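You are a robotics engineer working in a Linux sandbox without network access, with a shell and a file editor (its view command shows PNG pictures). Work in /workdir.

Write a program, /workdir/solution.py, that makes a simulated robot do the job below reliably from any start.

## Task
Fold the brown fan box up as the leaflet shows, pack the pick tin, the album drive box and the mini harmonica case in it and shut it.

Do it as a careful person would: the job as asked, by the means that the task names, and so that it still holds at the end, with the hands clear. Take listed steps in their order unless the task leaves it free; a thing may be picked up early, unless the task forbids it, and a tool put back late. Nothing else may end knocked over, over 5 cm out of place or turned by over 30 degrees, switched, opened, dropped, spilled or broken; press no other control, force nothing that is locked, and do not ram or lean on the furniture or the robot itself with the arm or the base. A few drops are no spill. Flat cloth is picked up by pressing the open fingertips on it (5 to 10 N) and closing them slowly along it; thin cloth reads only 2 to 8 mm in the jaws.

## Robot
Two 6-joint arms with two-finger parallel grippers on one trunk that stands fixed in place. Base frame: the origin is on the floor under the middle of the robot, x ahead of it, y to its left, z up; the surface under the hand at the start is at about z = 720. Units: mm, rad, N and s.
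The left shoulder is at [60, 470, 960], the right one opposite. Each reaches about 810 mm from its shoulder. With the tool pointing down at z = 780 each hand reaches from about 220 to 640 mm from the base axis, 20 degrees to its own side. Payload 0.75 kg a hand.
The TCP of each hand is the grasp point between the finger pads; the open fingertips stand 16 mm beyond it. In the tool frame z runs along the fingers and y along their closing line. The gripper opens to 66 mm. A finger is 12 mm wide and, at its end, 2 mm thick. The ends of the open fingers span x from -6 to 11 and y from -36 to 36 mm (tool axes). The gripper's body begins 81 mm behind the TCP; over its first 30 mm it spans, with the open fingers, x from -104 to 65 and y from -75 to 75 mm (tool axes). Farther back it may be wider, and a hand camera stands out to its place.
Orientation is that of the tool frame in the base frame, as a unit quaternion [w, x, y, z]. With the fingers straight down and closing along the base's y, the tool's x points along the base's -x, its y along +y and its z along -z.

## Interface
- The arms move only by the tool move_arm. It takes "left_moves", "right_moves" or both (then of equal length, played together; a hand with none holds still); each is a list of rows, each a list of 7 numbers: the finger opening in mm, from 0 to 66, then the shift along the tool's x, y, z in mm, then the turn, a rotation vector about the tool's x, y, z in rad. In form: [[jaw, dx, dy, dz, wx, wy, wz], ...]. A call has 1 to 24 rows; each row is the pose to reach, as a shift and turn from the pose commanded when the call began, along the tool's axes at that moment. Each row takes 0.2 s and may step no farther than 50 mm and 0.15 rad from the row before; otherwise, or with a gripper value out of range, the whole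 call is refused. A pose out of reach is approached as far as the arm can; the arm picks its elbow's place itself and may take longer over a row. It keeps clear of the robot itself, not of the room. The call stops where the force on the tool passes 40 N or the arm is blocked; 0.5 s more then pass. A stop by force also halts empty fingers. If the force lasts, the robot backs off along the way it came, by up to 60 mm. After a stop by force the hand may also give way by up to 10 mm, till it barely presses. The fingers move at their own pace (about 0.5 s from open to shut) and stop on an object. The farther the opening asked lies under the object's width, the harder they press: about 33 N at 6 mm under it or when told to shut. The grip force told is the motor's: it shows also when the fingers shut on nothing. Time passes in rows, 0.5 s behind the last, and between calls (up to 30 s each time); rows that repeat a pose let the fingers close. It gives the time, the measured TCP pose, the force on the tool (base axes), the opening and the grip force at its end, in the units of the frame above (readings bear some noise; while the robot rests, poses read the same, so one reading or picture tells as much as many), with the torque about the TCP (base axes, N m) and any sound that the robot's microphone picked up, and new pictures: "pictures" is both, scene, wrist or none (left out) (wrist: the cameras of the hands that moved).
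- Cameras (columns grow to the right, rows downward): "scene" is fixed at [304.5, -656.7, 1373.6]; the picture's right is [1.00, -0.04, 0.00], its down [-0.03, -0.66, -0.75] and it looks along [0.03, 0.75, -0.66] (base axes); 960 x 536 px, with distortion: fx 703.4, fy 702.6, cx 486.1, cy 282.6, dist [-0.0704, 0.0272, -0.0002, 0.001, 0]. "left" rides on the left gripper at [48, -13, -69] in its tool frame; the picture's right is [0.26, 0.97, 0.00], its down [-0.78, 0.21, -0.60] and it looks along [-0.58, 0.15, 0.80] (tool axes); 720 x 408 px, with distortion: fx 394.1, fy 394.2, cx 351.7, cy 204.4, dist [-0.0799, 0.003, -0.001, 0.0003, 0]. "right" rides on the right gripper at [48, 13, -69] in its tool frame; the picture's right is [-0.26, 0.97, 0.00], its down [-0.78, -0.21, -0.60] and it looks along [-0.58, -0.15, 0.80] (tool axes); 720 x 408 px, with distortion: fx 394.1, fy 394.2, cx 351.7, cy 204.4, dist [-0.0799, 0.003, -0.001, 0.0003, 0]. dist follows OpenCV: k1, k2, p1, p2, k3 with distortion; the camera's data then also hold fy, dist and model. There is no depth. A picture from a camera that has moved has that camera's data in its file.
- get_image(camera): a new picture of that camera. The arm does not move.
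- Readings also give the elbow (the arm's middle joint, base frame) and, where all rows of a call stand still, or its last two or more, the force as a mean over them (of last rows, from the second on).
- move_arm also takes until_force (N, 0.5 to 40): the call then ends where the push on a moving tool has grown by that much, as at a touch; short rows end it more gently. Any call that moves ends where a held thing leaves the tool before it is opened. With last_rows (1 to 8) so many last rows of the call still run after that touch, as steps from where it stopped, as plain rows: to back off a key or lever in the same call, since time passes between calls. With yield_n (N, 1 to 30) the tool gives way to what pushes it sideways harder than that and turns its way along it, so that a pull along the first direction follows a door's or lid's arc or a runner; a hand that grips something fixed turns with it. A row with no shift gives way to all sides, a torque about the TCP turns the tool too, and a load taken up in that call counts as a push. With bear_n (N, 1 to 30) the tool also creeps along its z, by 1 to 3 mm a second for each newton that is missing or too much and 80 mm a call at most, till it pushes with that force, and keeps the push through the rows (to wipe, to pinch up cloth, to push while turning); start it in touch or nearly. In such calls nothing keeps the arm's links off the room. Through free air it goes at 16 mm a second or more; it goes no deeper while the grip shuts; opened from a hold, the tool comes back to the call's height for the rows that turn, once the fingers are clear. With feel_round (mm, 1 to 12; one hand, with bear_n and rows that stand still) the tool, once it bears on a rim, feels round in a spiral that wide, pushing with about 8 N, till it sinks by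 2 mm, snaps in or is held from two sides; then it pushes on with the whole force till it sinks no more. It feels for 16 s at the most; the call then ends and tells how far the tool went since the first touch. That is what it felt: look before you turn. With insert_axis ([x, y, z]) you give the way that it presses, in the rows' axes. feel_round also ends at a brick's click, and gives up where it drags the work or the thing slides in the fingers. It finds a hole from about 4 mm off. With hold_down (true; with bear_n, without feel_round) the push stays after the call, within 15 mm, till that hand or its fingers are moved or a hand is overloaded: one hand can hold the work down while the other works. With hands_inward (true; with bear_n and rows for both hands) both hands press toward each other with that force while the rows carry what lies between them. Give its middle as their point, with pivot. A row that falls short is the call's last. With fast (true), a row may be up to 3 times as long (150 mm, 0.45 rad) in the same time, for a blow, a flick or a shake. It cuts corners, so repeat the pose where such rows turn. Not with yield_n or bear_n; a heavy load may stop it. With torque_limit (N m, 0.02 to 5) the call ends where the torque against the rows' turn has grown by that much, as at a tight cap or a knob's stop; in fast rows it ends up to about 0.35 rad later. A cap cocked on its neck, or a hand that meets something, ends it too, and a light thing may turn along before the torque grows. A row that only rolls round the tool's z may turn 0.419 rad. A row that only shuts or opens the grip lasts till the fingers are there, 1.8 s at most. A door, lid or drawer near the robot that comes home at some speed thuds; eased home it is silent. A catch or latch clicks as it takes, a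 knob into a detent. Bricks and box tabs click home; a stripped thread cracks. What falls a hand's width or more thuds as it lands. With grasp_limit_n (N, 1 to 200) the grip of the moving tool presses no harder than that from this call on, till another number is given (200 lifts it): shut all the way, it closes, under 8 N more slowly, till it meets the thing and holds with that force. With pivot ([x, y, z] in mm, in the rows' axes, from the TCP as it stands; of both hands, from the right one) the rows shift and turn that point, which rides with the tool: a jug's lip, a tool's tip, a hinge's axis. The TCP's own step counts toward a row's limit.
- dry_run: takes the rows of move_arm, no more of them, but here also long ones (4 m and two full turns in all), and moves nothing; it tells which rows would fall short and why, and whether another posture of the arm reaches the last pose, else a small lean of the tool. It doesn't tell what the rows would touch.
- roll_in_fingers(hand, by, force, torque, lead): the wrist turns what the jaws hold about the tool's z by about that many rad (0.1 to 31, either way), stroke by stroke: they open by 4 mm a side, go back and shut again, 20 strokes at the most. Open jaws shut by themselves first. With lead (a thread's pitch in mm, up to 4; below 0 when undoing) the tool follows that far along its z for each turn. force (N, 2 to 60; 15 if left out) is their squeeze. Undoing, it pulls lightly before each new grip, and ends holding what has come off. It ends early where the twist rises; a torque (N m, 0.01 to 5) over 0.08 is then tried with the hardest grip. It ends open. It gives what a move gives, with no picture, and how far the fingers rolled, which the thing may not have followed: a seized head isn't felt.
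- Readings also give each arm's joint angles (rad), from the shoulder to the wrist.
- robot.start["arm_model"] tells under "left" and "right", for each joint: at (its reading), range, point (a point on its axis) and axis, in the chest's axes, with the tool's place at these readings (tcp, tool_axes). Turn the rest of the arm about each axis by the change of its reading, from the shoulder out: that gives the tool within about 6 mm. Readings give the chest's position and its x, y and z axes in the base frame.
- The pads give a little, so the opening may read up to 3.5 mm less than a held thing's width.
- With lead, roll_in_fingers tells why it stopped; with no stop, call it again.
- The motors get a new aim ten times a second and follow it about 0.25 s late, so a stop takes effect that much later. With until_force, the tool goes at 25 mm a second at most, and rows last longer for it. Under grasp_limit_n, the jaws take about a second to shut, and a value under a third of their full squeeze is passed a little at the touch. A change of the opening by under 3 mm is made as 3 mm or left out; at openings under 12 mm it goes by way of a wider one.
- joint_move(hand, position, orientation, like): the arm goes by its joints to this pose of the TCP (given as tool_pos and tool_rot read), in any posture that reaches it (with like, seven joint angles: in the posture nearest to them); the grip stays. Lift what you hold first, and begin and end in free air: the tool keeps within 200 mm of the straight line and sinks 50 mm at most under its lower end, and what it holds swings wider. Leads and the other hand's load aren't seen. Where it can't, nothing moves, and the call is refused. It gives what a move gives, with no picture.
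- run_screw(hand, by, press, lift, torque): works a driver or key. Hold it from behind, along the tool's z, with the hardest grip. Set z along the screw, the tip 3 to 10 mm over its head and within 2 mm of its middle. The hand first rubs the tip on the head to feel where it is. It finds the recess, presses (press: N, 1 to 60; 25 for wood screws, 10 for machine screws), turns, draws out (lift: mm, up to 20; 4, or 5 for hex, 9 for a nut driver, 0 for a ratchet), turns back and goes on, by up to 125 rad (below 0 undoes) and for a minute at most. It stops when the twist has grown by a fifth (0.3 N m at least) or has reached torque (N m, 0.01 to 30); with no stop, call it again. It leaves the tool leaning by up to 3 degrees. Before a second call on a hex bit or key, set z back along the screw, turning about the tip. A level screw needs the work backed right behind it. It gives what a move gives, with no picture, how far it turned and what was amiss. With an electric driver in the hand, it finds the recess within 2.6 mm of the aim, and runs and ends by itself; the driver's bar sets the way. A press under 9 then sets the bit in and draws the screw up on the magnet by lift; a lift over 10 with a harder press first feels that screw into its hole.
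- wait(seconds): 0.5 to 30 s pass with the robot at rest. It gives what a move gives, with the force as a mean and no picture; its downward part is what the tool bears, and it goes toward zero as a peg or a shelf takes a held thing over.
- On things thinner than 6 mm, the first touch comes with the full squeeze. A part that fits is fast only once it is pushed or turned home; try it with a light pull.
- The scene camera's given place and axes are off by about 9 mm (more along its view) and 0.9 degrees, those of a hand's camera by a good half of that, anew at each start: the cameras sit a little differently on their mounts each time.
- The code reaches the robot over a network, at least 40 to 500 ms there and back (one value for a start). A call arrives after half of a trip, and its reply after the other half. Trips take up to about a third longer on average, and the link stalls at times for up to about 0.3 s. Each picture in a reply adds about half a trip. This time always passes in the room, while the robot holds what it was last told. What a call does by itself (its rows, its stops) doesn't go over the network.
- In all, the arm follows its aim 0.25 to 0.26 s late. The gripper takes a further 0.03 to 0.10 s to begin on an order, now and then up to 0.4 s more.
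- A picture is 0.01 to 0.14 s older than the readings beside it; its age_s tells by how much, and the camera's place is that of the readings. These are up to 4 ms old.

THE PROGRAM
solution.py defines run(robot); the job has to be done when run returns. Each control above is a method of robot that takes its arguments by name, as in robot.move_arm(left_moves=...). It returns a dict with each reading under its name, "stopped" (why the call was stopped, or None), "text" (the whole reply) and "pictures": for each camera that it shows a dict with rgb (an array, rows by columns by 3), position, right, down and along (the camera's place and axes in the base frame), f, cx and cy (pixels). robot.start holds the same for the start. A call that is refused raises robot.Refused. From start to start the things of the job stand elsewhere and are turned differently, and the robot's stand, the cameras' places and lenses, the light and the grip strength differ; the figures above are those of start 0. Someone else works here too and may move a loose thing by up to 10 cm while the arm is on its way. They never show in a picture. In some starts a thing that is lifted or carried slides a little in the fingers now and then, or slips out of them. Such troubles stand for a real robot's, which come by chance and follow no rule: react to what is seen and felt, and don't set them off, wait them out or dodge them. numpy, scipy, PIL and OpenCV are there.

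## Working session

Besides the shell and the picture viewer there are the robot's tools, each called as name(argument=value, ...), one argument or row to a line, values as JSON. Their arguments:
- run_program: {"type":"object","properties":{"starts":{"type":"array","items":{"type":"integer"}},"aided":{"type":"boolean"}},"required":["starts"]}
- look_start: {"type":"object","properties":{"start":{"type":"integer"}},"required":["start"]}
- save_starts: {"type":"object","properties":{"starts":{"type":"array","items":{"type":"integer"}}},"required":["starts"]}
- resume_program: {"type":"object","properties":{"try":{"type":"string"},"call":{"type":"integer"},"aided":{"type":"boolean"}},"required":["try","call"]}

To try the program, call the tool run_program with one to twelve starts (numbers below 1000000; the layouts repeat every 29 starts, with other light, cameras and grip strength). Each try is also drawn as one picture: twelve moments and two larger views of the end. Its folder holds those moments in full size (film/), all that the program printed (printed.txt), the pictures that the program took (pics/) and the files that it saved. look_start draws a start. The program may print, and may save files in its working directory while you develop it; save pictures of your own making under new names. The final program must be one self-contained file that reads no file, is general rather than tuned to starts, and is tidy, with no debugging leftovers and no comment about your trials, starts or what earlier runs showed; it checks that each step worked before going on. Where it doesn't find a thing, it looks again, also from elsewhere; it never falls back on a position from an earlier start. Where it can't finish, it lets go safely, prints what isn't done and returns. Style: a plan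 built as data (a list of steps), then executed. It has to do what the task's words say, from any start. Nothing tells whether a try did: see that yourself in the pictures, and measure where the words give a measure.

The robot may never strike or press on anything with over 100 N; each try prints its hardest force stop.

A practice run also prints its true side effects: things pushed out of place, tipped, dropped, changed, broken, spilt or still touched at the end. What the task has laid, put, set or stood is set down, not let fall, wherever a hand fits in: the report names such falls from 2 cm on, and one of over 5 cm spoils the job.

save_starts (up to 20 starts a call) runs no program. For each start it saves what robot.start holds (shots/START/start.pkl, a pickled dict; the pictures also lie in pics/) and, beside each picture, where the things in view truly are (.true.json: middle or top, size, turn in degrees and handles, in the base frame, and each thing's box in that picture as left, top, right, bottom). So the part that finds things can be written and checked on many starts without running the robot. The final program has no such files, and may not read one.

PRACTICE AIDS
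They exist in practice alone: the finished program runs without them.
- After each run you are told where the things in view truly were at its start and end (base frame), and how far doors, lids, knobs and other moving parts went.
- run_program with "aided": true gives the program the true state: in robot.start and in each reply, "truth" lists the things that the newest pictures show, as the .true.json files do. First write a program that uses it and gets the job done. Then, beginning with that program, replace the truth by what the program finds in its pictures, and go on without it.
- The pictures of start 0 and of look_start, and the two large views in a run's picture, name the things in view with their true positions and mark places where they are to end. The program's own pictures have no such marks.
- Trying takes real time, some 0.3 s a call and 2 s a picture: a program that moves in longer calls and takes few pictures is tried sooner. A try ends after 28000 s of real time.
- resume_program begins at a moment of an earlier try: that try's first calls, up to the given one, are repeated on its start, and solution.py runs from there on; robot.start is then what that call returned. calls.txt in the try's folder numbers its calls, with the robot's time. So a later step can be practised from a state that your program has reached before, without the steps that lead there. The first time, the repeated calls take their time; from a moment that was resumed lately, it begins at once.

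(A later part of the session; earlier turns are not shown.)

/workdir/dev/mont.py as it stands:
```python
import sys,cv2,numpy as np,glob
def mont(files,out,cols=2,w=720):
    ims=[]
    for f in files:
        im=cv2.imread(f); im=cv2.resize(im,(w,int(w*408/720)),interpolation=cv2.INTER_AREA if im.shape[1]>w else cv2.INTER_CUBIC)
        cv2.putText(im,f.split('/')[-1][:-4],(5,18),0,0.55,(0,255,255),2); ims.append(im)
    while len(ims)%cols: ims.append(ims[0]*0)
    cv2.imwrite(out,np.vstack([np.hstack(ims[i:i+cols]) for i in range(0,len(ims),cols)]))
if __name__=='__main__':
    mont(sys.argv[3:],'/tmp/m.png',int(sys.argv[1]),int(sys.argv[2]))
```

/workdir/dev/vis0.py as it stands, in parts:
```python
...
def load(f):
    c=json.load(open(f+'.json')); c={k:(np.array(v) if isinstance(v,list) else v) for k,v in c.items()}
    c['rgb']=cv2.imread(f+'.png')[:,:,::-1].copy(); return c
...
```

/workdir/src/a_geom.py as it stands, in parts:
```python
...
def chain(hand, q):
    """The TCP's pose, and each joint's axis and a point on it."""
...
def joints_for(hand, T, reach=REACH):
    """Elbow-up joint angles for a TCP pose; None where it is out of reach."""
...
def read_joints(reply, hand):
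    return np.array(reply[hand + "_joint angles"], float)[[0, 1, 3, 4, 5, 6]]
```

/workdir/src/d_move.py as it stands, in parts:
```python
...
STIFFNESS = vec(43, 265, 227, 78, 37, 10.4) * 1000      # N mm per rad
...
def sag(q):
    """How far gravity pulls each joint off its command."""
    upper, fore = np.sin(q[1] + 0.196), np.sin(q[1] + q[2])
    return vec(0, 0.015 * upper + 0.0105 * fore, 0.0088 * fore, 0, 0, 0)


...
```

```bash
cd /workdir && cat src/e_job.py dev/f3.py dev/dbg.py dev/mk.py
```

```text
# --------------------------------------------------------------- the steps

PARK = vec(0.2, -0.3, 1.9, 0, 1.4, 0.2)
OTHER = {"left": "right", "right": "left"}
INWARD = {"left": -1, "right": 1}       # along the box's y, from a hand's side toward the other's
HOLD = 14.0
EDGE_PUSH = 8.0
BLANK_MIDDLE = vec(0, 56, 0)


def tool(lean, camera):
    """Tool axes: the hand leans by (x, y) degrees from straight down and has its camera on the given side."""
    z = -vec(*np.tan(np.radians(lean)), 1)
    return aim(z, np.cross(z, camera))


def raised(T, height):
    return pose(p=EZ * height) @ T


def wrapped(angle):
    return (angle + np.pi) % (2 * np.pi) - np.pi


def yaw_of(T):
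    return np.arctan2(T[1, 0], T[0, 0])


class Job(Rig):
    def __init__(self, robot):
        super().__init__(robot)
        self.held = {}

    def way(self, point, axes, jaw=0, push=(0, 0, 0), pace=25.0, press=0.0):
        """A waypoint given in the box frame."""
        B = self.known.box()
        return Way(B @ pose(axes, point), jaw, B[:3, :3] @ np.asarray(push, float), pace, press)

    def local(self, hand):
        """Where the fingertips are in the box frame."""
        return (inverse(self.known.box()) @ self.tip(hand))[:3, 3]

    def rise(self, hand, height=120.0):
        at = self.goal(hand)
        self.held.pop(hand, None)
        if at[2, 3] < TABLE + height - 5:
            self.move(**{hand: [Way(at), Way(raised(at, TABLE + height - at[2, 3]))]})

    def fly(self, hand, tip, height=120.0):
        """Go to above a pose, over everything."""
        self.rise(hand, height)
        q = self.known.joints(hand, raised(tip, max(0, TABLE + height - tip[2, 3])))
        if q is None:
            raise Failed(f"the {hand} hand cannot get above {np.round(tip[:3, 3])}")
        self.swing(hand, q)

    def park(self, hand):
        if np.abs(self.arms[hand].q - PARK).max() > 0.05:
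            self.rise(hand)
            self.swing(hand, PARK)

    def hold(self, hand, x, y, lean=30):
        """Hold the card down at a spot with the shut fingers, the hand leaning to its own side."""
        R = tool((0, -INWARD[hand] * lean), EY * INWARD[hand])
        self.park(OTHER[hand])
        self.fly(hand, self.way((x, y, 0), R).tip)
        self.move(**{hand: [self.way((x, y, 14), R)] + [self.way((x, y, 4), R, pace=4, press=HOLD * u)
                                                       for u in (0, 0.6, 1)]})
        self.held[hand] = self.goal(hand)

    def work(self, hand, ways, pictures="none"):
        """Move a hand while the other, if it holds the card, takes up part of its push."""
        rows = {hand: self.steps(hand, ways)}
        holder = OTHER[hand]
        if holder in self.held:
            rows[holder] = [(self.arms[holder].q, 0, vec(*(-0.6 * push[:2]), 0, HOLD)) for _, _, push in rows[hand]]
        self.play(rows, pictures)

    def shove(self, shift, hand="left"):
        """Slide the card under the shut fingers."""
        B = self.known.box()
        R = tool(unit(shoulder(hand)[:2] - B[:2, 3]) * 20, -EX)
        first = pose(R, B[:3, 3] + EZ * 3.5)
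        last, pull = pose(p=(*shift, 0)) @ first, unit((*shift, 0)) * 4
        self.park(OTHER[hand])
        self.fly(hand, first, 80)
        self.move(**{hand: [Way(raised(first, 10), 0), Way(first, 0, pace=5), Way(first, 0, press=6),
                            Way(first, 0, pull, press=6), Way(last, 0, pull, 10, press=6), Way(last, 0, press=6),
                            Way(last, 0), Way(raised(last, 80), 0)]})
        self.known.x[:2] += shift

    def lift_edge(self, hand, hinge, out, width, axes, spring, first=45, upto=90, press=0.0):
        """Turn a flat panel up by pressing the outer finger's pad against its edge; once it stands off
        the table, get the finger lower behind it and fold it over. spring is the crease's resistance at the edge."""
        across = axes[:, 1] * np.sign(axes[:, 1] @ out)
        corner = 5 * abs(axes[2, 0])
        inward = unit((self.known.box()[:3, 3] - shoulder(hand))[:2]) @ (self.known.box()[:3, :3] @ out)[:2]
        down = 4.5 + 2.5 * inward

        def at(x, z, push=(0, 0, 0), down=0.0, pace=5.0):
            return self.way(hinge + out * x + EZ * (z + corner) - across * 33, axes, 66, push, pace, down)

        def arc(angle, push, bend, below=0.0, radius=width, pace=8.0):
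            spoke = out * cosd(angle) + EZ * sind(angle)
            ahead = EZ * cosd(angle) - out * sind(angle)
            return at(radius * cosd(angle), radius * sind(angle) - below, ahead * bend - spoke * push, pace=pace)

        self.fly(hand, at(width + 4, 0).tip)
        for _ in range(4):
            self.work(hand, [at(width + 4, 7, pace=25), at(width + 4, 0, pace=3), at(width + 4, 0, down=down)])
            self.work(hand, [at(width, 0, -out * EDGE_PUSH * u, down) for u in (0.3, 0.6, 1, 1)])
            self.work(hand, [at(width, 0, -out * EDGE_PUSH, 1)]
                      + [arc(a, EDGE_PUSH, min(spring, a / 16)) for a in (2.5, 5, 8, 11, 14, 18, 23, *range(28, first + 1, 6))])
            caught = (self.local(hand) + across * 33 - hinge) @ out > width * cosd(first) - 14
            self.work(hand, [arc(first, 0, 0), arc(first - 15, 0, 0, radius=width + 12, pace=15), at(width + 8, 12, pace=15)])
            if caught:
                break
        self.work(hand, [at(width + 6, 2)])
        self.work(hand, [at(width - 2, 2, -out * 5 * u) for u in (0.4, 0.8, 1)]
                  + [arc(a, 5, min(spring, a / 16), 9) for a in (18, 24, 30, 36, 42, 48)]
                  + [arc(48 + 42 * u, 5 * (1 - u), spring, 9 + 3 * u) for u in np.arange(1, 7) / 6])
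        if upto > 90:
            self.work(hand, [arc(a, 0, spring * 1.2, -2, width - 11) for a in range(100, 141, 10)])
            for _ in range(8):
                spoke = self.local(hand) + across * 33 - hinge - EZ * (corner + 3)
                reached = np.degrees(np.arctan2(spoke[2], spoke @ out))
                self.work(hand, [arc(min(upto, reached + 6), 0, press, -3, width - 9)] * 3)
            self.work(hand, [arc(a, 0, 0, 0, width - 10 + (upto - a) * 0.25, 15) for a in np.arange(upto - 20, 60, -20)])
            self.rise(hand)

    def raise_side(self, s, hand="left"):
        e = -INWARD[hand]
        self.lift_edge(hand, vec(86.5 * s, 12 * e, 0), EX * s, 48, tool((7 * s + 2, 22 * e), -EY * e), 3.3, 46, 164, 12)

    def turn_ear(self, end, s, upto=150):
        """Sweep an ear round with the outer finger, whose touching face is kept upright."""
        hand = "left" if end == "back" else "right"
        e = -INWARD[hand]

        def at(x, y, z, jaw, lean=3, push=(0, 0), pace=10):
            R = tool((lean * s, 20 * e), -EY * e)
            across = R[:, 1] * np.sign(R[0, 1] * s)
            return self.way(vec(x * s, y * e, z) - across * jaw / 2, R, jaw, (push[0] * s, push[1] * e, 0), pace)

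        def swept(angle, radius=38.0, bend=1.0):
            ahead = -vec(cosd(angle), sind(angle))
            x, y = vec(88, 66) + radius * vec(-sind(angle), cosd(angle)) + (0, 5 * sind(angle))
            return at(x, y, 11, np.interp(angle, (60, 105), (44, 24)), np.interp(angle, (60, 105, 150), (3, -13, -17)), ahead * bend * 1.2)

        ways = [at(128, 72, 62, 60, pace=25), at(128, 72, 11, 60, pace=12), at(118, 92, 11, 56, push=(-0.8, 0.5)), at(104, 102, 11, 50, push=(-1, 0))]
        self.fly(hand, ways[0].tip)
        self.work(hand, ways + [swept(angle) for angle in range(0, 61, 15)])
        self.work(hand, [swept(angle) for angle in range(75, upto + 1, 15)] + [swept(upto)] * 12)
        self.work(hand, [swept(angle, bend=0) for angle in range(upto - 20, 50, -20)])
        if end == "front":
            self.work(hand, [at(55, 92, 62, 44, pace=20), at(104, 30, 62, 56, pace=25), at(104, 30, 35, 56, pace=15),
                             at(86.5, 30, 35, 56, push=(-1.5, 0), pace=6), at(86.5, 30, 35, 56, push=(-1.5, 0))])
            self.work(hand, [at(100, 30, 35, 56)])
        self.rise(hand)

    def across_front(self, y, z, lean, jaw, finger, push=(0, 0), pace=10.0, down=0.0):
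        """A waypoint for the right hand closing across the front wall; (y, z) is the place of the outer
        (finger -1) or the inner (1) fingertip."""
        middle = vec(0, y, z) - finger * jaw / 2 * vec(0, cosd(lean), sind(lean))
        return self.way(middle, tool((0, -lean), -EX), jaw, (0, *push), pace, down)

    def raise_front(self):
        def at(y, z, lean=8, push=(0, 0), pace=5.0, down=0.0):
            return self.across_front(y, z, lean, 66, -1, push, pace, down)

        def arc(angle):
            spoke, ahead = vec(-cosd(angle), sind(angle)), vec(sind(angle), cosd(angle))
            return at(*(vec(-121, 0) + 47.5 * spoke), 9, ahead * min(4, angle / 9) - spoke * 9, 8)

        self.fly("right", at(-173, 0).tip)
        self.work("right", [at(-173, 7, pace=25), at(-173, 0, pace=3), at(-173, 0, down=3)])
        self.work("right", [at(-168.5, 0, push=(9 * u, 0), down=3) for u in (0.3, 0.6, 1, 1)])
        self.work("right", [at(-168.5, 0, push=(9, 0), down=1)] + [arc(a) for a in (2.5, 5, 8, 11, 14, 18, 23, 28, 34, 40, 45, 50, 54, 54, 54)])
        self.work("right", [at(-152, 37), at(-175, 34, 15, pace=15), at(-182, 12, 28, pace=15), at(-176, 2, 28)])
        path = [(2, 92), (8, 88), (16, 83), (25, 76), (35, 68), (47, 60), (60, 53), (75, 46), (84, 42)]
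        ways = [at(-69 - r * cosd(a), r * sind(a), 28, (1 + a / 30, 0), 8) for a, r in path]
        self.work("right", ways[:4])
        self.work("right", ways[4:] + ways[-1:] * 5)
        self.work("right", [at(-85, 45, 28, pace=15), at(-125, 60, 28, pace=15), at(-150, 100, 28, pace=25)])

    def roll_front(self):
        def inner(y, z, lean, jaw, push=(0, 0), pace=8.0):
            return self.across_front(y, z, lean, jaw, 1, push, pace)

        def over(angle):
            spoke, ahead = vec(sind(angle), cosd(angle)), vec(cosd(angle), -sind(angle))
            return inner(*(vec(-69, 49.1) + 36 * spoke - 1.1 * ahead), 28 - angle / 11, 45, 5.3 * ahead)

        def outer(z, lean, jaw, push, pace=5.0):
            return self.across_front(-70, z, lean, jaw, -1, push, pace)

        self.work("right", [inner(-150, 110, 28, 45, pace=25), inner(-150, 62, 28, 45, pace=20), inner(-125, 66, 28, 45, (1, 0), 12),
                            inner(-98, 80, 28, 45, (2, 0)), inner(-75, 85, 28, 45, (3, 0))])
        self.work("right", [over(a) for a in (0, 15, 30, 45)])
        self.work("right", [over(a) for a in (60, 75, 90)], "wrist")
        self.work("right", [outer(36, 20, 40, (3, -6)), outer(28, 11.5, 35, (3, -5.5))], "wrist")
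        self.work("right", [outer(20, 4.5, 25, (4, -3))], "wrist")
        self.work("right", [outer(15, 0, 9, (4, 0))] * 3, "wrist")
        self.work("right", [outer(15, 0, 0, (2, 0))] * 3, "wrist")
        self.work("right", [self.across_front(-65, 15, 0, jaw, 0) for jaw in (15, 30, 30, 30)])
        self.rise("right")
def place(g,x,y):
    g.shove(vec(x,y)-g.known.box()[:2,3]); cheat(g,1)
def run(robot):
    dev(robot,[('look',lambda g:(setattr(g.robot,'quiet',True),cheat(g,1))),
      ('place',lambda g:place(g,386,45)),
      ('hold',lambda g:g.hold('right',0,-35)),
      ('s+',lambda g:(cheat(g),g.raise_side(1))),
      ('s-',lambda g:(cheat(g),g.raise_side(-1))),
      ('be-',lambda g:(cheat(g),g.turn_ear('back',-1))),
      ('be+',lambda g:(cheat(g),g.turn_ear('back',1))),
      ('swap',lambda g:(g.park('right'),cheat(g,1),g.hold('left',0,20))),
      ('fe-',lambda g:(setattr(g.robot,'quiet',True),cheat(g),g.turn_ear('front',-1))),
      ('fe+',lambda g:(cheat(g),g.turn_ear('front',1),cheat(g,1))),
      ('front',lambda g:(setattr(g.robot,'quiet',False),cheat(g),g.raise_front())),
      ('roll',lambda g:(cheat(g),g.roll_front(),cheat(g,1))),
    ])


import pickle,base64,zlib,traceback
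np.set_printoptions(precision=1,suppress=True,linewidth=200)
NAMES={'right side':'side+','left side':'side-','front wall':'front','wall top':'top','inner wall':'inner','back wall':'back','lid':'lid','lid flap':'flap','right lid wing':'wing+','left lid wing':'wing-','right front ear':'front ear+','left front ear':'front ear-','right back ear':'back ear+','left back ear':'back ear-'}
SHORT={n:n.replace('front ear','fe').replace('back ear','be').replace('side','s').replace('wing','w') for n in NAMES.values()}
def truth(r):
    T={}
    for x in r.get('truth') or []: T.setdefault(x['name'].replace('brown fan box ',''),x)
    return T
def angles(r): return {NAMES[k]:v['now'] for k,v in truth(r).items() if k in NAMES}
def true_box(r):
    T=truth(r); a=[];b=[]
    for k,p,key in (('brown fan box',(0,0),'centre'),('right side',(86.5,0),'pivot'),('left side',(-86.5,0),'pivot'),('front wall',(0,-69),'pivot'),('back wall',(0,69),'pivot')):
        if k in T: a.append(p); b.append(T[k][key][:2])
    if len(a)<2: return None
    a=np.array(a)@[1,1j]; b=np.array(b)@[1,1j]; w=np.sum((b-b.mean())*np.conj(a-a.mean())); w/=abs(w); c=b.mean()-w*a.mean()
    return pose(rot_z(np.angle(w)),[c.real,c.imag,TABLE])
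class Tap:
    """Counts calls, prints what truly happened, keeps a log."""
    def __init__(s,robot,n=0): s.r=robot; s.start=robot.start; s.Refused=robot.Refused; s.n=n; s.job=None; s.log=[]; s.seen={}; s.quiet=False
    def __getattr__(s,name):
        def f(**k):
            r=getattr(s.r,name)(**k)
            if name=='dry_run': return r
            s.n+=1; g=s.job; hs=[h for h in HANDS if h+'_moves' in k or k.get('hand')==h]
            s.log.append(dict(n=s.n,name=name,hs=hs,r={a:b for a,b in r.items() if a!='pictures'},arms={h:dict(a.__dict__) for h,a in g.arms.items()},known=(g.known.x.copy(),g.known.camera_at_tip)))
            an=angles(r); ch=' '.join(f'{SHORT[n]}={v:.0f}' for n,v in an.items() if abs(v-s.seen.get(n,0))>1.2); s.seen.update({n:v for n,v in an.items() if abs(v-s.seen.get(n,0))>1.2})
            B=inverse(g.known.box()); out=''
            for h in hs:
                if h in getattr(g,'held',{}) and len(hs)>1: continue
                a=B@g.known.tip(h,read_joints(r,h)); b=B@g.goal(h); out+=f" {h[0]} {a[:3,3].round().astype(int)} e{(a-b)[:3,3].round().astype(int)} F{np.round(B[:3,:3]@r[h+'_ft_force']).astype(int)} w{r[h+'_width']:.0f}"
            TB=true_box(r); d=''
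            if TB is not None:
                D=B@s.G@TB; t=truth(r).get('brown fan box',{}).get('tilt',0)
                if np.abs(D[:2,3]).max()>1.5 or abs(yaw_of(D))>0.015 or t: d=f' box{D[:2,3].round().astype(int)} {np.degrees(yaw_of(D)):.0f}'+(f' tilt {t}' if t else '')
            extra=[l for l in r.get('text','').split('\n') if any(w in l for w in('sound','hear','click','short','clear of','thud'))]
            if (name=='move_arm' and not s.quiet) or ch or extra or r.get('stopped'): print(f'{s.n}{out} | {ch}{d}',*extra,r.get('stopped') or '')
            return r
        return f
def dev(robot,plan,cls=None):
    """plan: list of (name, function(job))."""
    st=pickle.loads(zlib.decompress(base64.b64decode(STATE)))
    tap=Tap(robot,st.get('n',0)); g=(cls or Job)(tap); tap.job=g; first=0
    if 'cal' in st:
        g.known.x,g.known.spread,g.known.camera_at_tip=st['cal']; tap.G=g.known.box()@inverse(true_box(robot.start))
    elif 'known' in st:
        g.known.__dict__.update(st['known']); g.__dict__.update(st['job']); tap.G=st['G']; tap.seen=st['seen']
        for h in HANDS: g.arms[h].__dict__.update(st['arms'][h])
        first=[p[0] for p in plan].index(st['step'])
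    else: tap.G=np.eye(4)
    states={}
    def snap(name): states[name]=pickle.dumps(dict(n=tap.n,step=name,known=g.known.__dict__,arms={h:a.__dict__ for h,a in g.arms.items()},G=tap.G,seen=tap.seen,job={k:v for k,v in g.__dict__.items() if k not in('robot','reply','known','arms')}))
    try:
        for name,f in plan[first:]:
            snap(name); print('==',name,'@',tap.n); f(g)
        snap('end'); print('== end @',tap.n)
    except Exception: print(traceback.format_exc()[-700:])
    print({SHORT[n]:round(v) for n,v in tap.seen.items()})
    pickle.dump(states,open('states.pkl','wb')); pickle.dump(tap.log,open('log.pkl','wb'))
def cheat(g,picture=False):
    if picture or true_box(g.reply) is None: g.reply=g.robot.get_image(camera='scene')
    B=g.robot.G@true_box(g.reply); g.known.x[:3]=B[0,3],B[1,3],yaw_of(B)
    if picture: print('   box',B[:2,3],round(np.degrees(yaw_of(B)),1))
#!/usr/bin/env python3
# mk.py experiment.py [calNN.pkl | RUN step [as_step]]
import sys,glob,pickle,zlib,base64,py_compile
a=sys.argv[1:]; st={}
if len(a)==2: st={'cal':pickle.load(open('/workdir/dev/'+a[1],'rb'))}
elif len(a)>2:
    d=glob.glob(f'/workdir/runs/{a[1]}*')[0]; st=pickle.loads(pickle.load(open(d+'/states.pkl','rb'))[a[2]])
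    if len(a)>3: st['step']=a[3]
    print('resume',d.split('/')[-1],'call',st['n'])
s=''.join(open(f).read() for f in sorted(glob.glob('/workdir/src/[a-y]_*.py')))+open('/workdir/dev/dbg.py').read()
s+="STATE='%s'\n"%base64.b64encode(zlib.compress(pickle.dumps(st))).decode()+open('/workdir/dev/'+a[0]).read()
open('/workdir/solution.py','w').write(s); py_compile.compile('/workdir/solution.py',doraise=True)
```

```bash
cd /workdir && cat runs/042_start17/printed.txt | tail -40; tail -20 runs/042_start17/calls.txt; ls runs/042_start17/pics runs/042_start17/film; ls start0/pics
```

```text
== fe- @ 60
62 r [-35 -88  11] e[-2  2 -1] F[-6 -6  2] w44 | fe-=67 
63 r [-63 -33   8] e[-5  3  1] F[-5 -5  2] w24 | fe-=165 s-=85 
64 r [-33 -84  11] e[0 0 0] F[ 7  6 -5] w40 | fe-=92 
65 r [-59 -30  34] e[ 0  0 -2] F[-10  -9   3] w56 | s-=92 
== fe+ @ 67
69 r [ 31 -87  11] e[-2  2 -1] F[10  6 -5] w44 | fe+=70 
70 r [ 61 -38   8] e[ 3 -2  1] F[-6 -7  2] w24 | fe+=160 s+=85 
71 r [ 34 -86  10] e[ 2 -2 -1] F[-7 -7  4] w40 | fe+=90 
72 r [ 57 -29  35] e[-1  1 -2] F[17 14 -6] w57 | s+=92 
   box [393.9  42.9] 2.9
== front @ 75
77 r [   0 -142    4] e[ 0 -1 -1] F[1 1 8] w64 |  
78 r [   0 -137    5] e[ 0 -2  0] F[ -6 -20  11] w66 |  
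79 r [   1 -123   39] e[ 1 -7 -4] F[ -9 -23  13] w66 | inner=37 top=10 
80 r [   1 -148   16] e[ 1 -1 -1] F[-8 -6  6] w64 | inner=15 top=0 
81 r [   1 -111   46] e[ 1 -3 -1] F[-1 -4 -5] w65 | inner=30 top=10 front=12 
82 r [  1 -41  64] e[1 3 7] F[ -8 -14   9] w65 | inner=16 top=2 front=91 fe+=93 
83 r [   1 -121  116] e[1 0 0] F[ 8  6 -4] w64 | fe+=90 front=46 
== roll @ 83
84 r [ -7 -91  74] e[-7  4  0] F[-6 -7  1] w45 | inner=17 top=3 front=84 
85 r [-13 -57  63] e[-13   8  -3] F[-8 -9  4] w45 | inner=37 top=23 front=91 fe+=91 
86 r [-10 -52  37] e[-10   3  -6] F[-9 -5  5] w45 | top=64 fe+=90 
87 r [ -4 -53  26] e[-4 -1 -5] F[1 1 1] w35 | top=88 fe+=91 box[2 1] 1 stopped in row 4 (right hand): the held thing left the tool; the commanded pose is now the measured one
ll',lambda g:(cheat(g),g.roll_front(),cheat(g,1))),
                               ~~~~~~~~~~~~^^
  File "solution.py", line 754, in roll_front
    self.work("right", [outer(36, 20, 40, (3, -6)), outer(28, 11.5, 35, (3, -5.5))], "wrist")
    ~~~~~~~~~^^^^^^^^^^^^^^^^^^^^^^^^^^^^^^^^^^^^^^^^^^^^^^^^^^^^^^^^^^^^^^^^^^^^^^^^^^^^^^^^
  File "solution.py", line 630, in work
    self.play(rows, pictures)
    ~~~~~~~~~^^^^^^^^^^^^^^^^
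  File "solution.py", line 546, in play
    raise Failed(f"the arm was stopped: {self.reply['stopped'] or 'out of reach'}")
<run_path>.Failed: the arm was stopped: stopped in row 4 (right hand): the held thing left the tool; the commanded pose is now the measured one

{'s+': 92, 'fe+': 91, 'be+': 70, 's-': 92, 'be-': 72, 'fe-': 92, 'inner': 37, 'top': 88, 'front': 91}
68 142.1 s joint_move
69 146.7 s move_arm
70 151.8 s move_arm
71 154.2 s move_arm
72 157.5 s move_arm
73 158.6 s move_arm
74 160.3 s move_arm
75 160.5 s get_image
76 162.8 s joint_move
77 165.3 s move_arm
78 166.8 s move_arm
79 170.7 s move_arm
80 173.0 s move_arm
81 175.3 s move_arm
82 178.9 s move_arm
83 180.8 s move_arm
84 184.7 s move_arm
85 186.8 s move_arm
86 188.9 s move_arm
87 191.8 s move_arm
runs/042_start17/film:
00_0s.png
01_19s.png
02_34s.png
03_50s.png
04_68s.png
05_79s.png
06_98s.png
07_113s.png
08_134s.png
09_160s.png
10_171s.png
11_192s.png

runs/042_start17/pics:
100_scene.json
100_scene.png
113_left.json
113_left.png
113_right.json
113_right.png
114_left.json
114_left.png
114_right.json
114_right.png
000_left.json
000_left.png
000_right.json
000_right.png
000_scene.json
000_scene.png
```

View /workdir/start0/pics/000_scene.png

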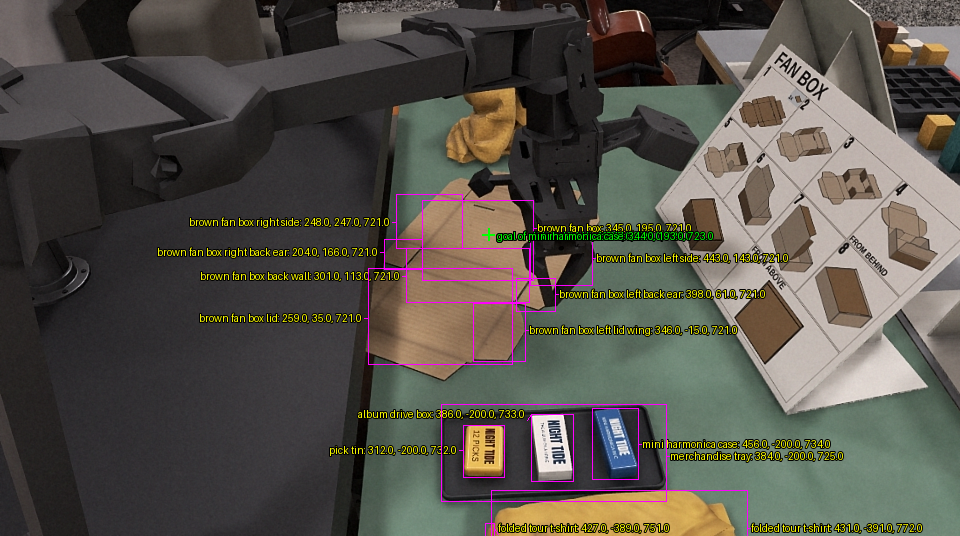

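```bash
cd /workdir && python3 dev/mont.py 2 1400 runs/042_start17/pics/113_right.png runs/042_start17/pics/114_right.png runs/042_start17/pics/114_left.png runs/042_start17/film/11_192s.png
```

```text
(no output)
```

View /tmp/m.png

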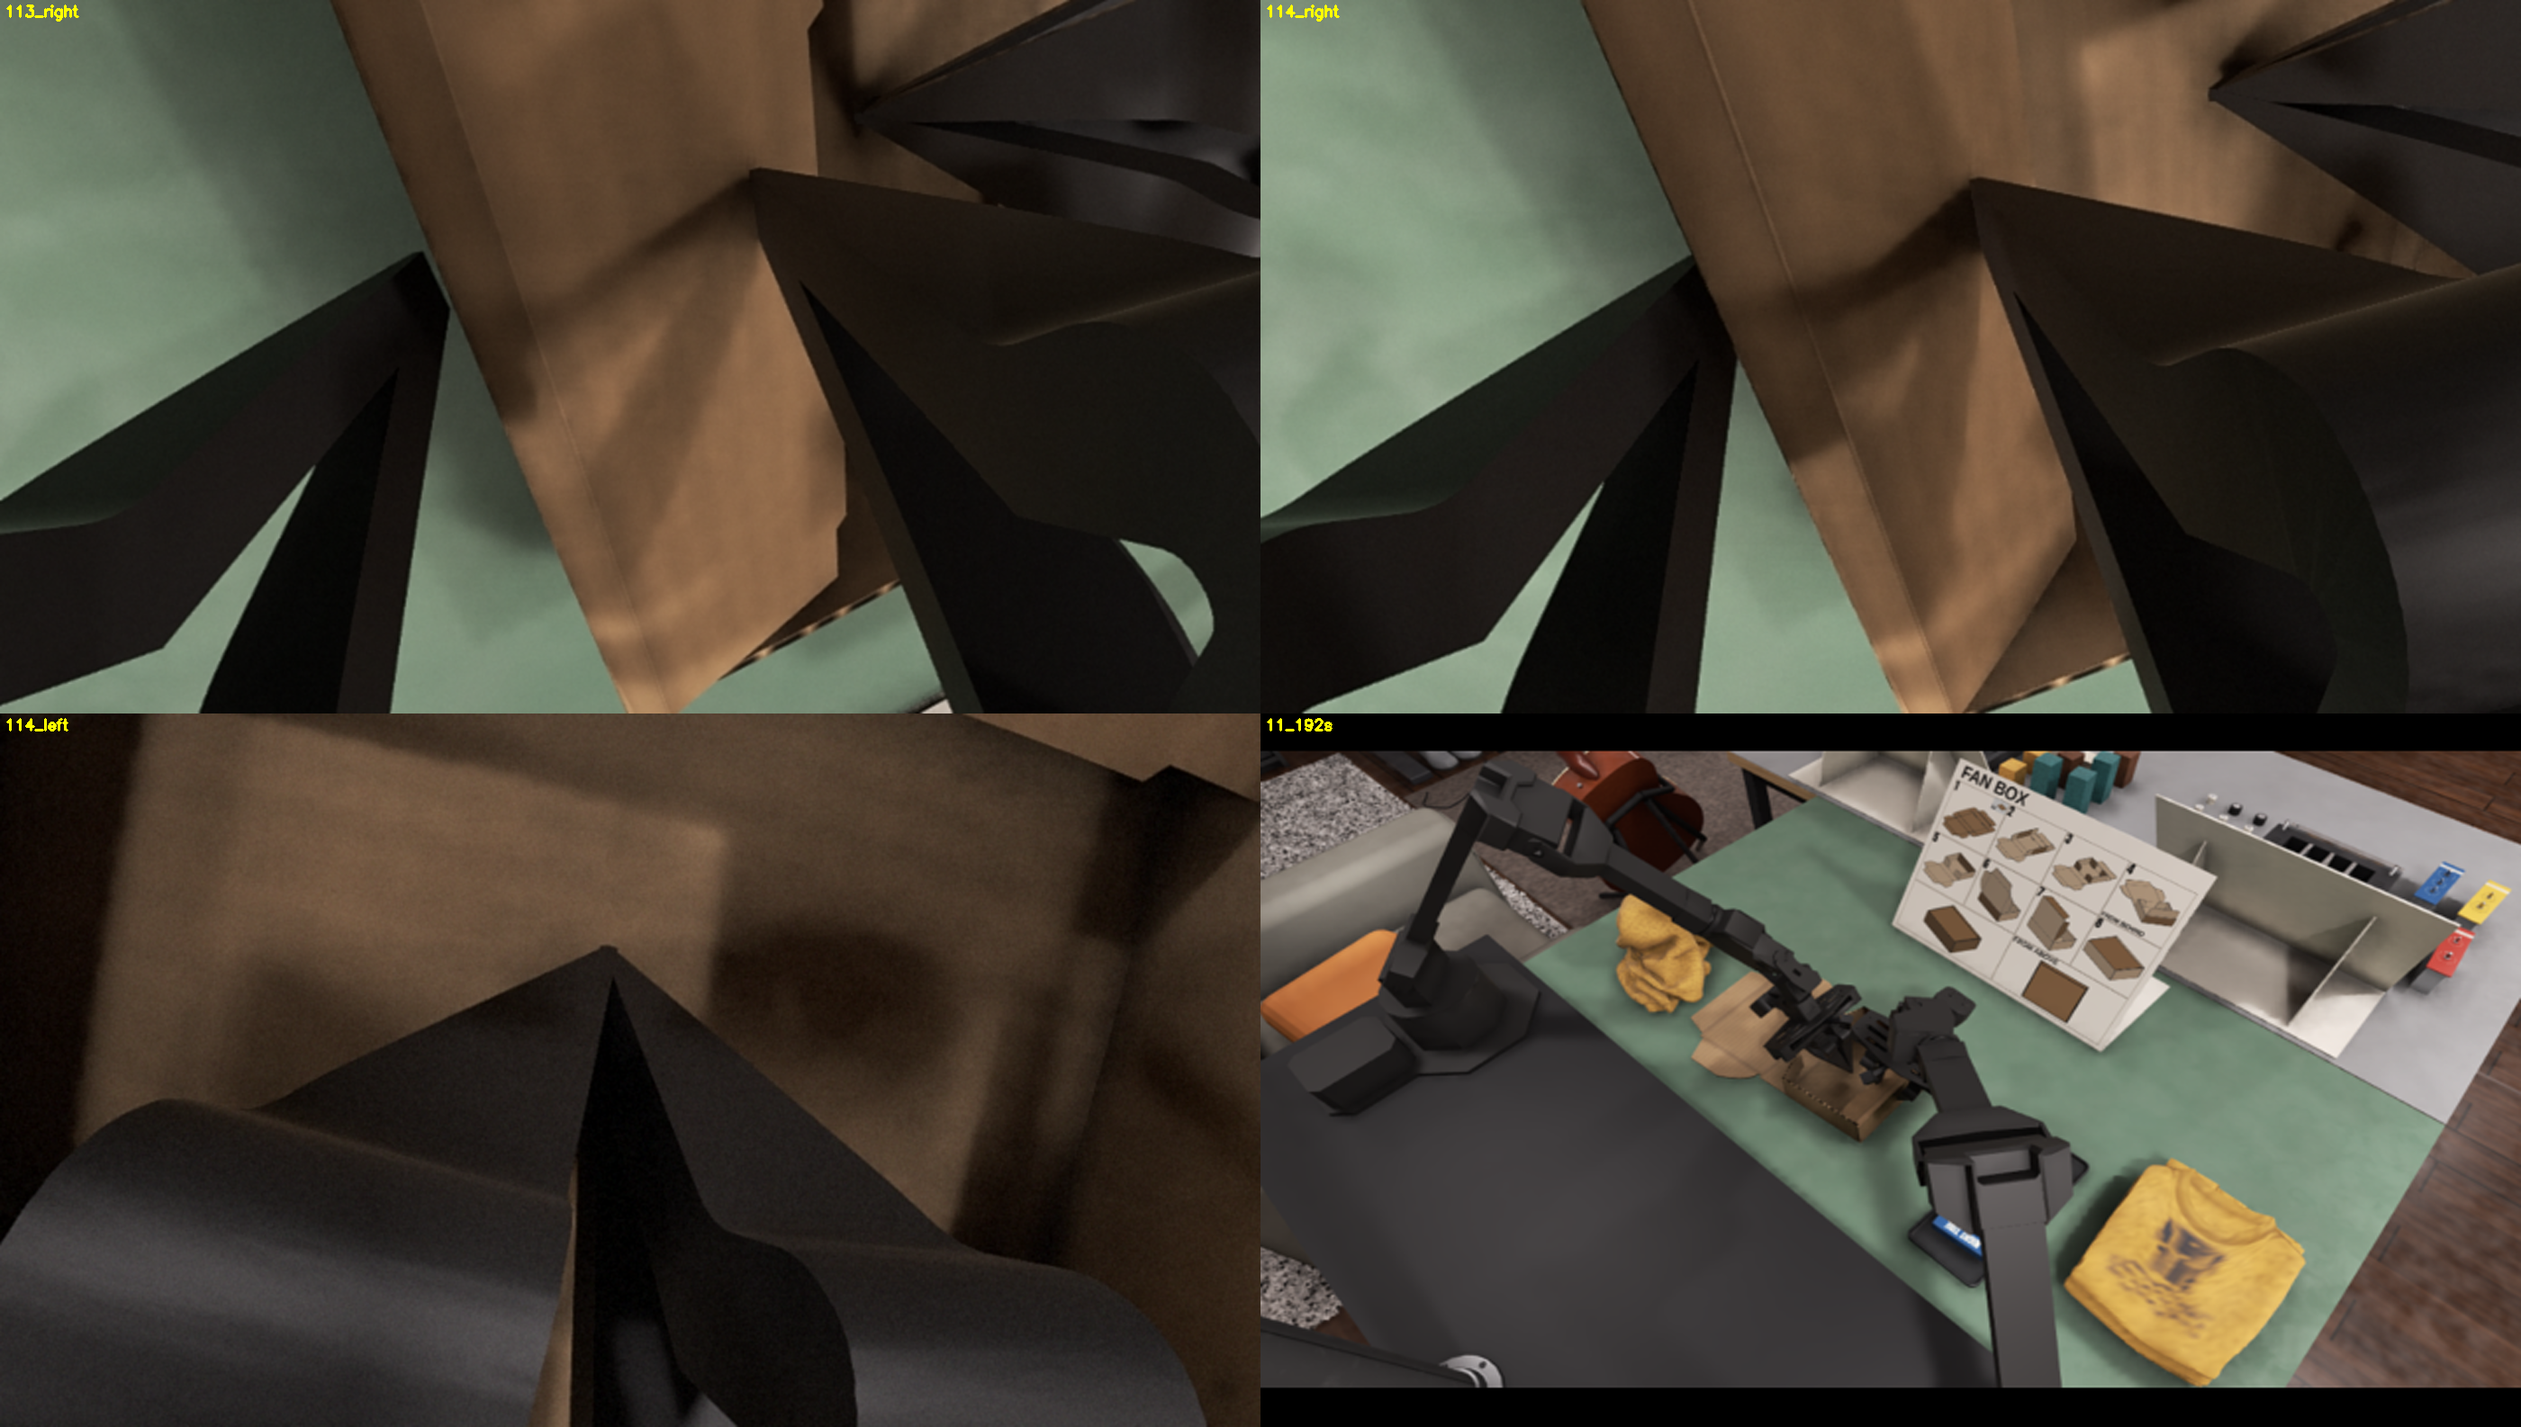

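```bash
cd /workdir && cat > /tmp/a.py <<'E'
import pickle,numpy as np
np.set_printoptions(precision=3,suppress=True,linewidth=200)
L=pickle.load(open('runs/042_start17/log.pkl','rb'))
for e in L[-3:]:
    print(e['n'],e['r']['text'][:1500]); print({k:v for k,v in e['r'].items() if k not in('text','truth')}.keys())
    for h in ('left','right'): print(h,'cmd',e['arms'][h]['command'][:3,3])
E
python3 /tmp/a.py | cut -c1-400 | grep -v elbow | head -90
```

```text
85 time: 186.8
left_tool_pos: [380.3, 73.3, 731.5]
left_tool_rot: [-0.167, -0.68, 0.689, -0.186]
left_ft_force: [0.4, 2.2, 20.1]
left_moment: [-0.18, 0.25, -0.03]
left_width: 0.0
left_gripper_force: 23.4
left_joint angles: [0.759, 0.745, 0.0, 1.717, 0.881, 0.45, 1.555]
right_tool_pos: [391.1, -13.7, 803.6]
right_tool_rot: [-0.011, -0.02, 0.97, 0.24]
right_ft_force: [-7.7, -9.3, 3.5]
right_moment: [0.17, -0.06, -0.05]
right_width: 44.6
right_gripper_force: 0.1
right_joint angles: [0.822, 0.73, 0.0, 1.417, 0.539, 0.724, 0.419]
left joints allow a turn about the tool's z of: [4.538, -1.396]
right joints allow a turn about the tool's z of: [2.618, -3.491]
chest position: [-0.4, -0.1, 959.9]
chest axes: [[1.0, 0.0, 0.0003], [0.0, 1.0, 0.0001], [-0.0003, -0.0001, 1.0]]
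left cmd [368.727  76.221 718.002]
right cmd [391.965  -6.859 810.769]
86 time: 188.9
left_tool_pos: [380.3, 73.2, 731.6]
left_tool_rot: [-0.168, -0.679, 0.69, -0.187]
left_ft_force: [-2.7, 1.3, 19.5]
left_moment: [-0.16, -0.13, 0.1]
left_width: 0.0
left_gripper_force: 23.9
left_joint angles: [0.759, 0.747, 0.0, 1.717, 0.887, 0.452, 1.546]
right_tool_pos: [391.8, -6.6, 777.4]
right_tool_rot: [-0.014, -0.019, 0.979, 0.201]
right_ft_force: [-8.4, -5.3, 5.1]
right_moment: [0.17, 0.08, 0.03]
right_width: 45.1
right_gripper_force: 0.9
right_joint angles: [0.848, 0.817, 0.0, 1.319, 0.428, 0.764, 0.532]
left joints allow a turn about the tool's z of: [4.538, -1.396]
right joints allow a turn about the tool's z of: [2.443, -3.491]
chest position: [-0.4, 0.0, 959.9]
chest axes: [[1.0, 0.0, 0.0003], [0.0, 1.0, 0.0], [-0.0003, 0.0, 1.0]]
left cmd [373.373  82.479 716.371]
right cmd [402.696  -9.119 782.483]
87 time: 191.8
left_tool_pos: [381.3, 74.5, 731.8]
left_tool_rot: [-0.165, -0.682, 0.688, -0.184]
left_ft_force: [-2.3, 3.2, 4.9]
left_moment: [-0.02, -0.12, 0.11]
left_width: 0.0
left_gripper_force: 23.7
left_joint angles: [0.759, 0.745, 0.0, 1.716, 0.869, 0.45, 1.569]
right_tool_pos: [396.9, -3.9, 767.9]
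right_tool_rot: [-0.011, -0.014, 0.991, 0.132]
right_ft_force: [0.7, 0.8, 1.3]
right_moment: [-0.03, -0.14, -0.01]
right_width: 34.6
right_gripper_force: 4.3
right_joint angles: [0.88, 0.897, 0.0, 1.161, 0.237, 0.909, 0.723]
left joints allow a turn about the tool's z of: [4.538, -1.396]
right joints allow a turn about the tool's z of: [2.269, -3.665]
chest position: [-0.3, 0.0, 959.9]
chest axes: [[1.0, 0.0, 0.0002], [0.0, 1.0, 0.0], [-0.0002, 0.0, 1.0]]
stopped in row 4 (right hand): the held thing left the tool; the commanded pose is now the measured one
left cmd [368.091  76.229 717.675]
right cmd [390.234   7.997 774.53 ]
```

```bash
cd /workdir && cat > /tmp/a.py <<'E'
import pickle,glob,numpy as np
for f in ('a_geom','b_box','c_vis','d_move'): exec(open(f'src/{f}.py').read())
np.set_printoptions(precision=4,suppress=True,linewidth=200)
rows=[]
for run in ('038','039','040','041','042'):
  for f in glob.glob(f'runs/{run}*/log.pkl'):
    L=pickle.load(open(f,'rb'))
    for e in L:
        r=e['r']
        if r.get('stopped'): break
        if e['name'] not in('move_arm','joint_move'): continue
        for h in e['hs']:
            q=read_joints(r,h); T,axes,points=chain(h,q)
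            tau=np.cross(axes,T[:3,3]-points)@np.array(r[h+'_ft_force'])+axes@np.array(r[h+'_moment'])*1000
            qc=e['arms'][h]['q_command']
            est=q-sag(q)-tau/STIFFNESS
            d=(chain(h,est)[0]-chain(h,qc)[0])[:3,3]
            rows.append(np.r_[q-qc,tau,sag(q),d,(T-chain(h,qc)[0])[:3,3]])
A=np.array(rows); print(len(A))
for j in range(6):
    X=np.c_[A[:,6+j],A[:,12+j],np.ones(len(A))]; c=np.linalg.lstsq(X,A[:,j],rcond=None)[0]
    print(j,1/c[0]/1000,c[1:],'rms',np.std(A[:,j]),np.std(A[:,j]-X@c))
print(A[:,18:21].mean(0),A[:,18:21].std(0),A[:,21:].mean(0),A[:,21:].std(0))
E
python3 /tmp/a.py
```

```text
400
0 76.75017197477892 [ 0.     -0.0014] rms 0.03665097479042362 0.006271374657043186
1 271.8073219236438 [0.2689 0.01  ] rms 0.02172946752129606 0.011852283881450591
2 291.2733080866172 [ 1.4397 -0.0025] rms 0.013672156011380965 0.00557556585447327
3 72.77491139319636 [0.    0.002] rms 0.012555131630519727 0.006035137824647181
4 233.33299661858774 [ 0.     -0.0013] rms 0.012974328003207816 0.010376175648327603
5 15.115493062142892 [ 0.     -0.0048] rms 0.009155139194560036 0.007531890332817805
[-1.4909 -3.0085  2.0855] [19.5379  7.2786  7.3546] [4.4668 6.2167 4.1657] [17.6361 14.2958 14.3284]
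```

```bash
cd /workdir && cat > /tmp/a.py <<'E'
import pickle,glob,numpy as np
for f in ('a_geom','b_box','c_vis','d_move'): exec(open(f'src/{f}.py').read())
np.set_printoptions(precision=4,suppress=True,linewidth=200)
for run in ('040','042'):
  rows=[]
  for f in glob.glob(f'runs/{run}*/log.pkl'):
    L=pickle.load(open(f,'rb'))
    for e in L:
        r=e['r']
        if r.get('stopped'): break
        if e['name'] not in('move_arm','joint_move'): continue
        for h in e['hs']:
            q=read_joints(r,h); T,axes,points=chain(h,q)
            tau=np.cross(axes,T[:3,3]-points)@np.array(r[h+'_ft_force'])+axes@np.array(r[h+'_moment'])*1000
            qc=joints_for(h,e['arms'][h]['command'],620)
            if qc is None: continue
            est=q-sag(q)-tau/STIFFNESS
            d=(chain(h,est)[0]-chain(h,qc)[0])[:3,3]
            rows.append(np.r_[q-qc,tau,sag(q),d,(T-chain(h,qc)[0])[:3,3],e['n'],h=='left'])
  A=np.array(rows); print(len(A))
  for j in range(6):
    X=np.c_[A[:,6+j],A[:,12+j],np.ones(len(A))]; c=np.linalg.lstsq(X,A[:,j],rcond=None)[0]
    print(j,1/c[0]/1000,c[1:],'rms',np.std(A[:,j]),np.std(A[:,j]-X@c))
  print(A[:,18:21].mean(0),A[:,18:21].std(0),A[:,21:24].mean(0),A[:,21:24].std(0))
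print(np.round(A[:,[24,25,18,19,20,21,22,23]],1))
E
python3 /tmp/a.py
```

```text
145
0 76.03499431269748 [ 0.     -0.0005] rms 0.025963923236589078 0.005991888281693614
1 265.53463789084515 [-0.1888  0.0198] rms 0.022101836775556608 0.008811647996668658
2 275.4307958519282 [1.0421 0.0006] rms 0.014409388996303769 0.005475976643310578
3 76.12593839919262 [0.     0.0011] rms 0.00969838295557642 0.005346494734780697
4 372.6319354422117 [ 0.     -0.0013] rms 0.007857051639605223 0.006877663045101671
5 12.707593445563944 [ 0.     -0.0028] rms 0.010060029433762663 0.007510317907139183
[-0.9411 -0.3621  1.7871] [14.3984  5.8347  6.3367] [3.0178 1.0355 3.1064] [13.8748 10.292  15.2464]
45
0 83.69691144578755 [ 0.     -0.0035] rms 0.018888348568773004 0.007197371454733724
1 243.90040502223468 [-0.3291  0.0234] rms 0.02309807165091549 0.010742609191116588
2 317.842227214862 [ 2.5729 -0.0105] rms 0.014074641388656528 0.0050564237043478405
3 62.16041172652504 [0.     0.0032] rms 0.012358070043066209 0.005914283330548457
4 615.7356089349523 [0.     0.0003] rms 0.006452387275207776 0.005989141836628332
5 17.981581529888263 [ 0.     -0.0056] rms 0.008286747746305681 0.007628401649488983
[1.0989 0.7274 2.8702] [13.0426  6.9836  8.3545] [ 4.2625 -7.4388 -0.8588] [ 8.6239  7.9974 15.0902]
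[[ 61.    0.    9.1   3.   10.   -3.1  -6.   -7.2]
 [ 62.    1.   -7.3  -2.8   2.5  11.3  -5.5  15.1]
 [ 62.    0.   12.    2.6   9.7  -5.4  -5.1  -8.1]
 [ 63.    1.    0.4   1.6  -1.1   3.2 -10.1  14.3]
 [ 63.    0.   19.6   0.2  10.7   0.5  -7.2  -7. ]
 [ 64.    1.   -0.4  -1.2   0.8   8.1  -8.9  15.4]
 [ 64.    0.  -14.8  -1.5  -8.2  -4.1  -5.8 -17.8]
 [ 65.    1.  -13.8  -4.4  -0.9  13.6  -6.1  15.9]
 [ 65.    0.   24.4   3.7  15.1 -13.5  -1.1 -10.4]
 [ 66.    1.   10.3   7.5   1.4   6.2  -9.5  15.1]
 [ 66.    0.  -10.8  -2.5 -10.4  -1.2  -4.4 -20.9]
 [ 67.    0.    6.6  -3.7  -7.2  -3.   -6.6 -26.9]
 [ 68.    0.   25.7  -2.6  19.6  -0.8  -4.6 -10.4]
 [ 69.    1.   -7.3  -3.9   2.    7.5  -7.2  14.5]
 [ 69.    0.  -22.5   1.  -11.5  -0.4  -9.7 -22.2]
 [ 70.    1.  -15.5  -5.3  -0.5  12.7  -5.9  15.4]
 [ 70.    0.    5.8   7.3  14.8  -3.5  -6.8 -10.1]
 [ 71.    1.   -2.3  -3.    3.6   6.8  -9.6  15.6]
 [ 71.    0.   12.4   3.3  10.4  -3.3  -5.7  -8.9]
 [ 72.    1.   12.5   7.4   1.6   1.2 -12.3  14.8]
 [ 72.    0.  -30.3  -7.  -18.2   4.6 -10.6 -25.8]
 [ 73.    1.   -3.9  -2.4   0.4   8.4  -8.5  15.3]
 [ 73.    0.   22.5   6.1  20.9  -4.8  -3.3 -11.3]
 [ 74.    0.    0.9  -2.1  -6.   -5.6  -4.9 -32.6]
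 [ 76.    0.  -14.1  -6.1 -10.4  -3.5  -1.8 -18.3]
 [ 77.    1.    8.7   4.5   2.1   8.7  -8.4  15.6]
 [ 77.    0.   -2.9  -2.5  -0.2  -1.3  -1.8  -1.4]
 [ 78.    1.   -5.5  -5.    2.6  20.3   6.9  10.8]
 [ 78.    0.   -5.2  25.2  12.5  23.5 -37.1  -7. ]
 [ 79.    1.  -16.1 -11.1   2.5  18.4   5.3  11.4]
 [ 79.    0.   -5.1  27.2   9.4  25.6 -40.  -10.7]
 [ 80.    1.   -6.7  -0.   -0.5   7.1  -9.1  15. ]
 [ 80.    0.   17.9  -5.7   5.8  -3.5  -5.6  -6.6]
 [ 81.    1.   -0.9   0.8   1.1  11.5  -5.1  15.2]
 [ 81.    0.   -1.5   1.2  -3.   -0.3 -15.9 -24.7]
 [ 82.    1.   -7.1  -7.3   2.2  13.   -1.9  13.3]
 [ 82.    0.    8.7   9.   12.8  11.4 -14.1  -3.8]
 [ 83.    1.    1.7  -0.3   0.8   7.4  -8.9  15.3]
 [ 83.    0.  -14.8   1.3  -7.9  -1.8  -1.7 -17. ]
 [ 84.    1.    1.3   2.1   0.9  12.5  -3.   14.1]
 [ 84.    0.    8.5   1.6  10.4  -0.1 -10.4  -8.9]
 [ 85.    1.   -2.8  -0.9   0.8  12.1  -2.9  14.2]
 [ 85.    0.   18.7   1.   13.1  -0.8  -7.   -7.1]
 [ 86.    1.    6.8   1.9   3.1   6.7  -9.3  15.1]
 [ 86.    0.   26.4  -5.5  11.6 -10.5   2.5  -4.6]]
```

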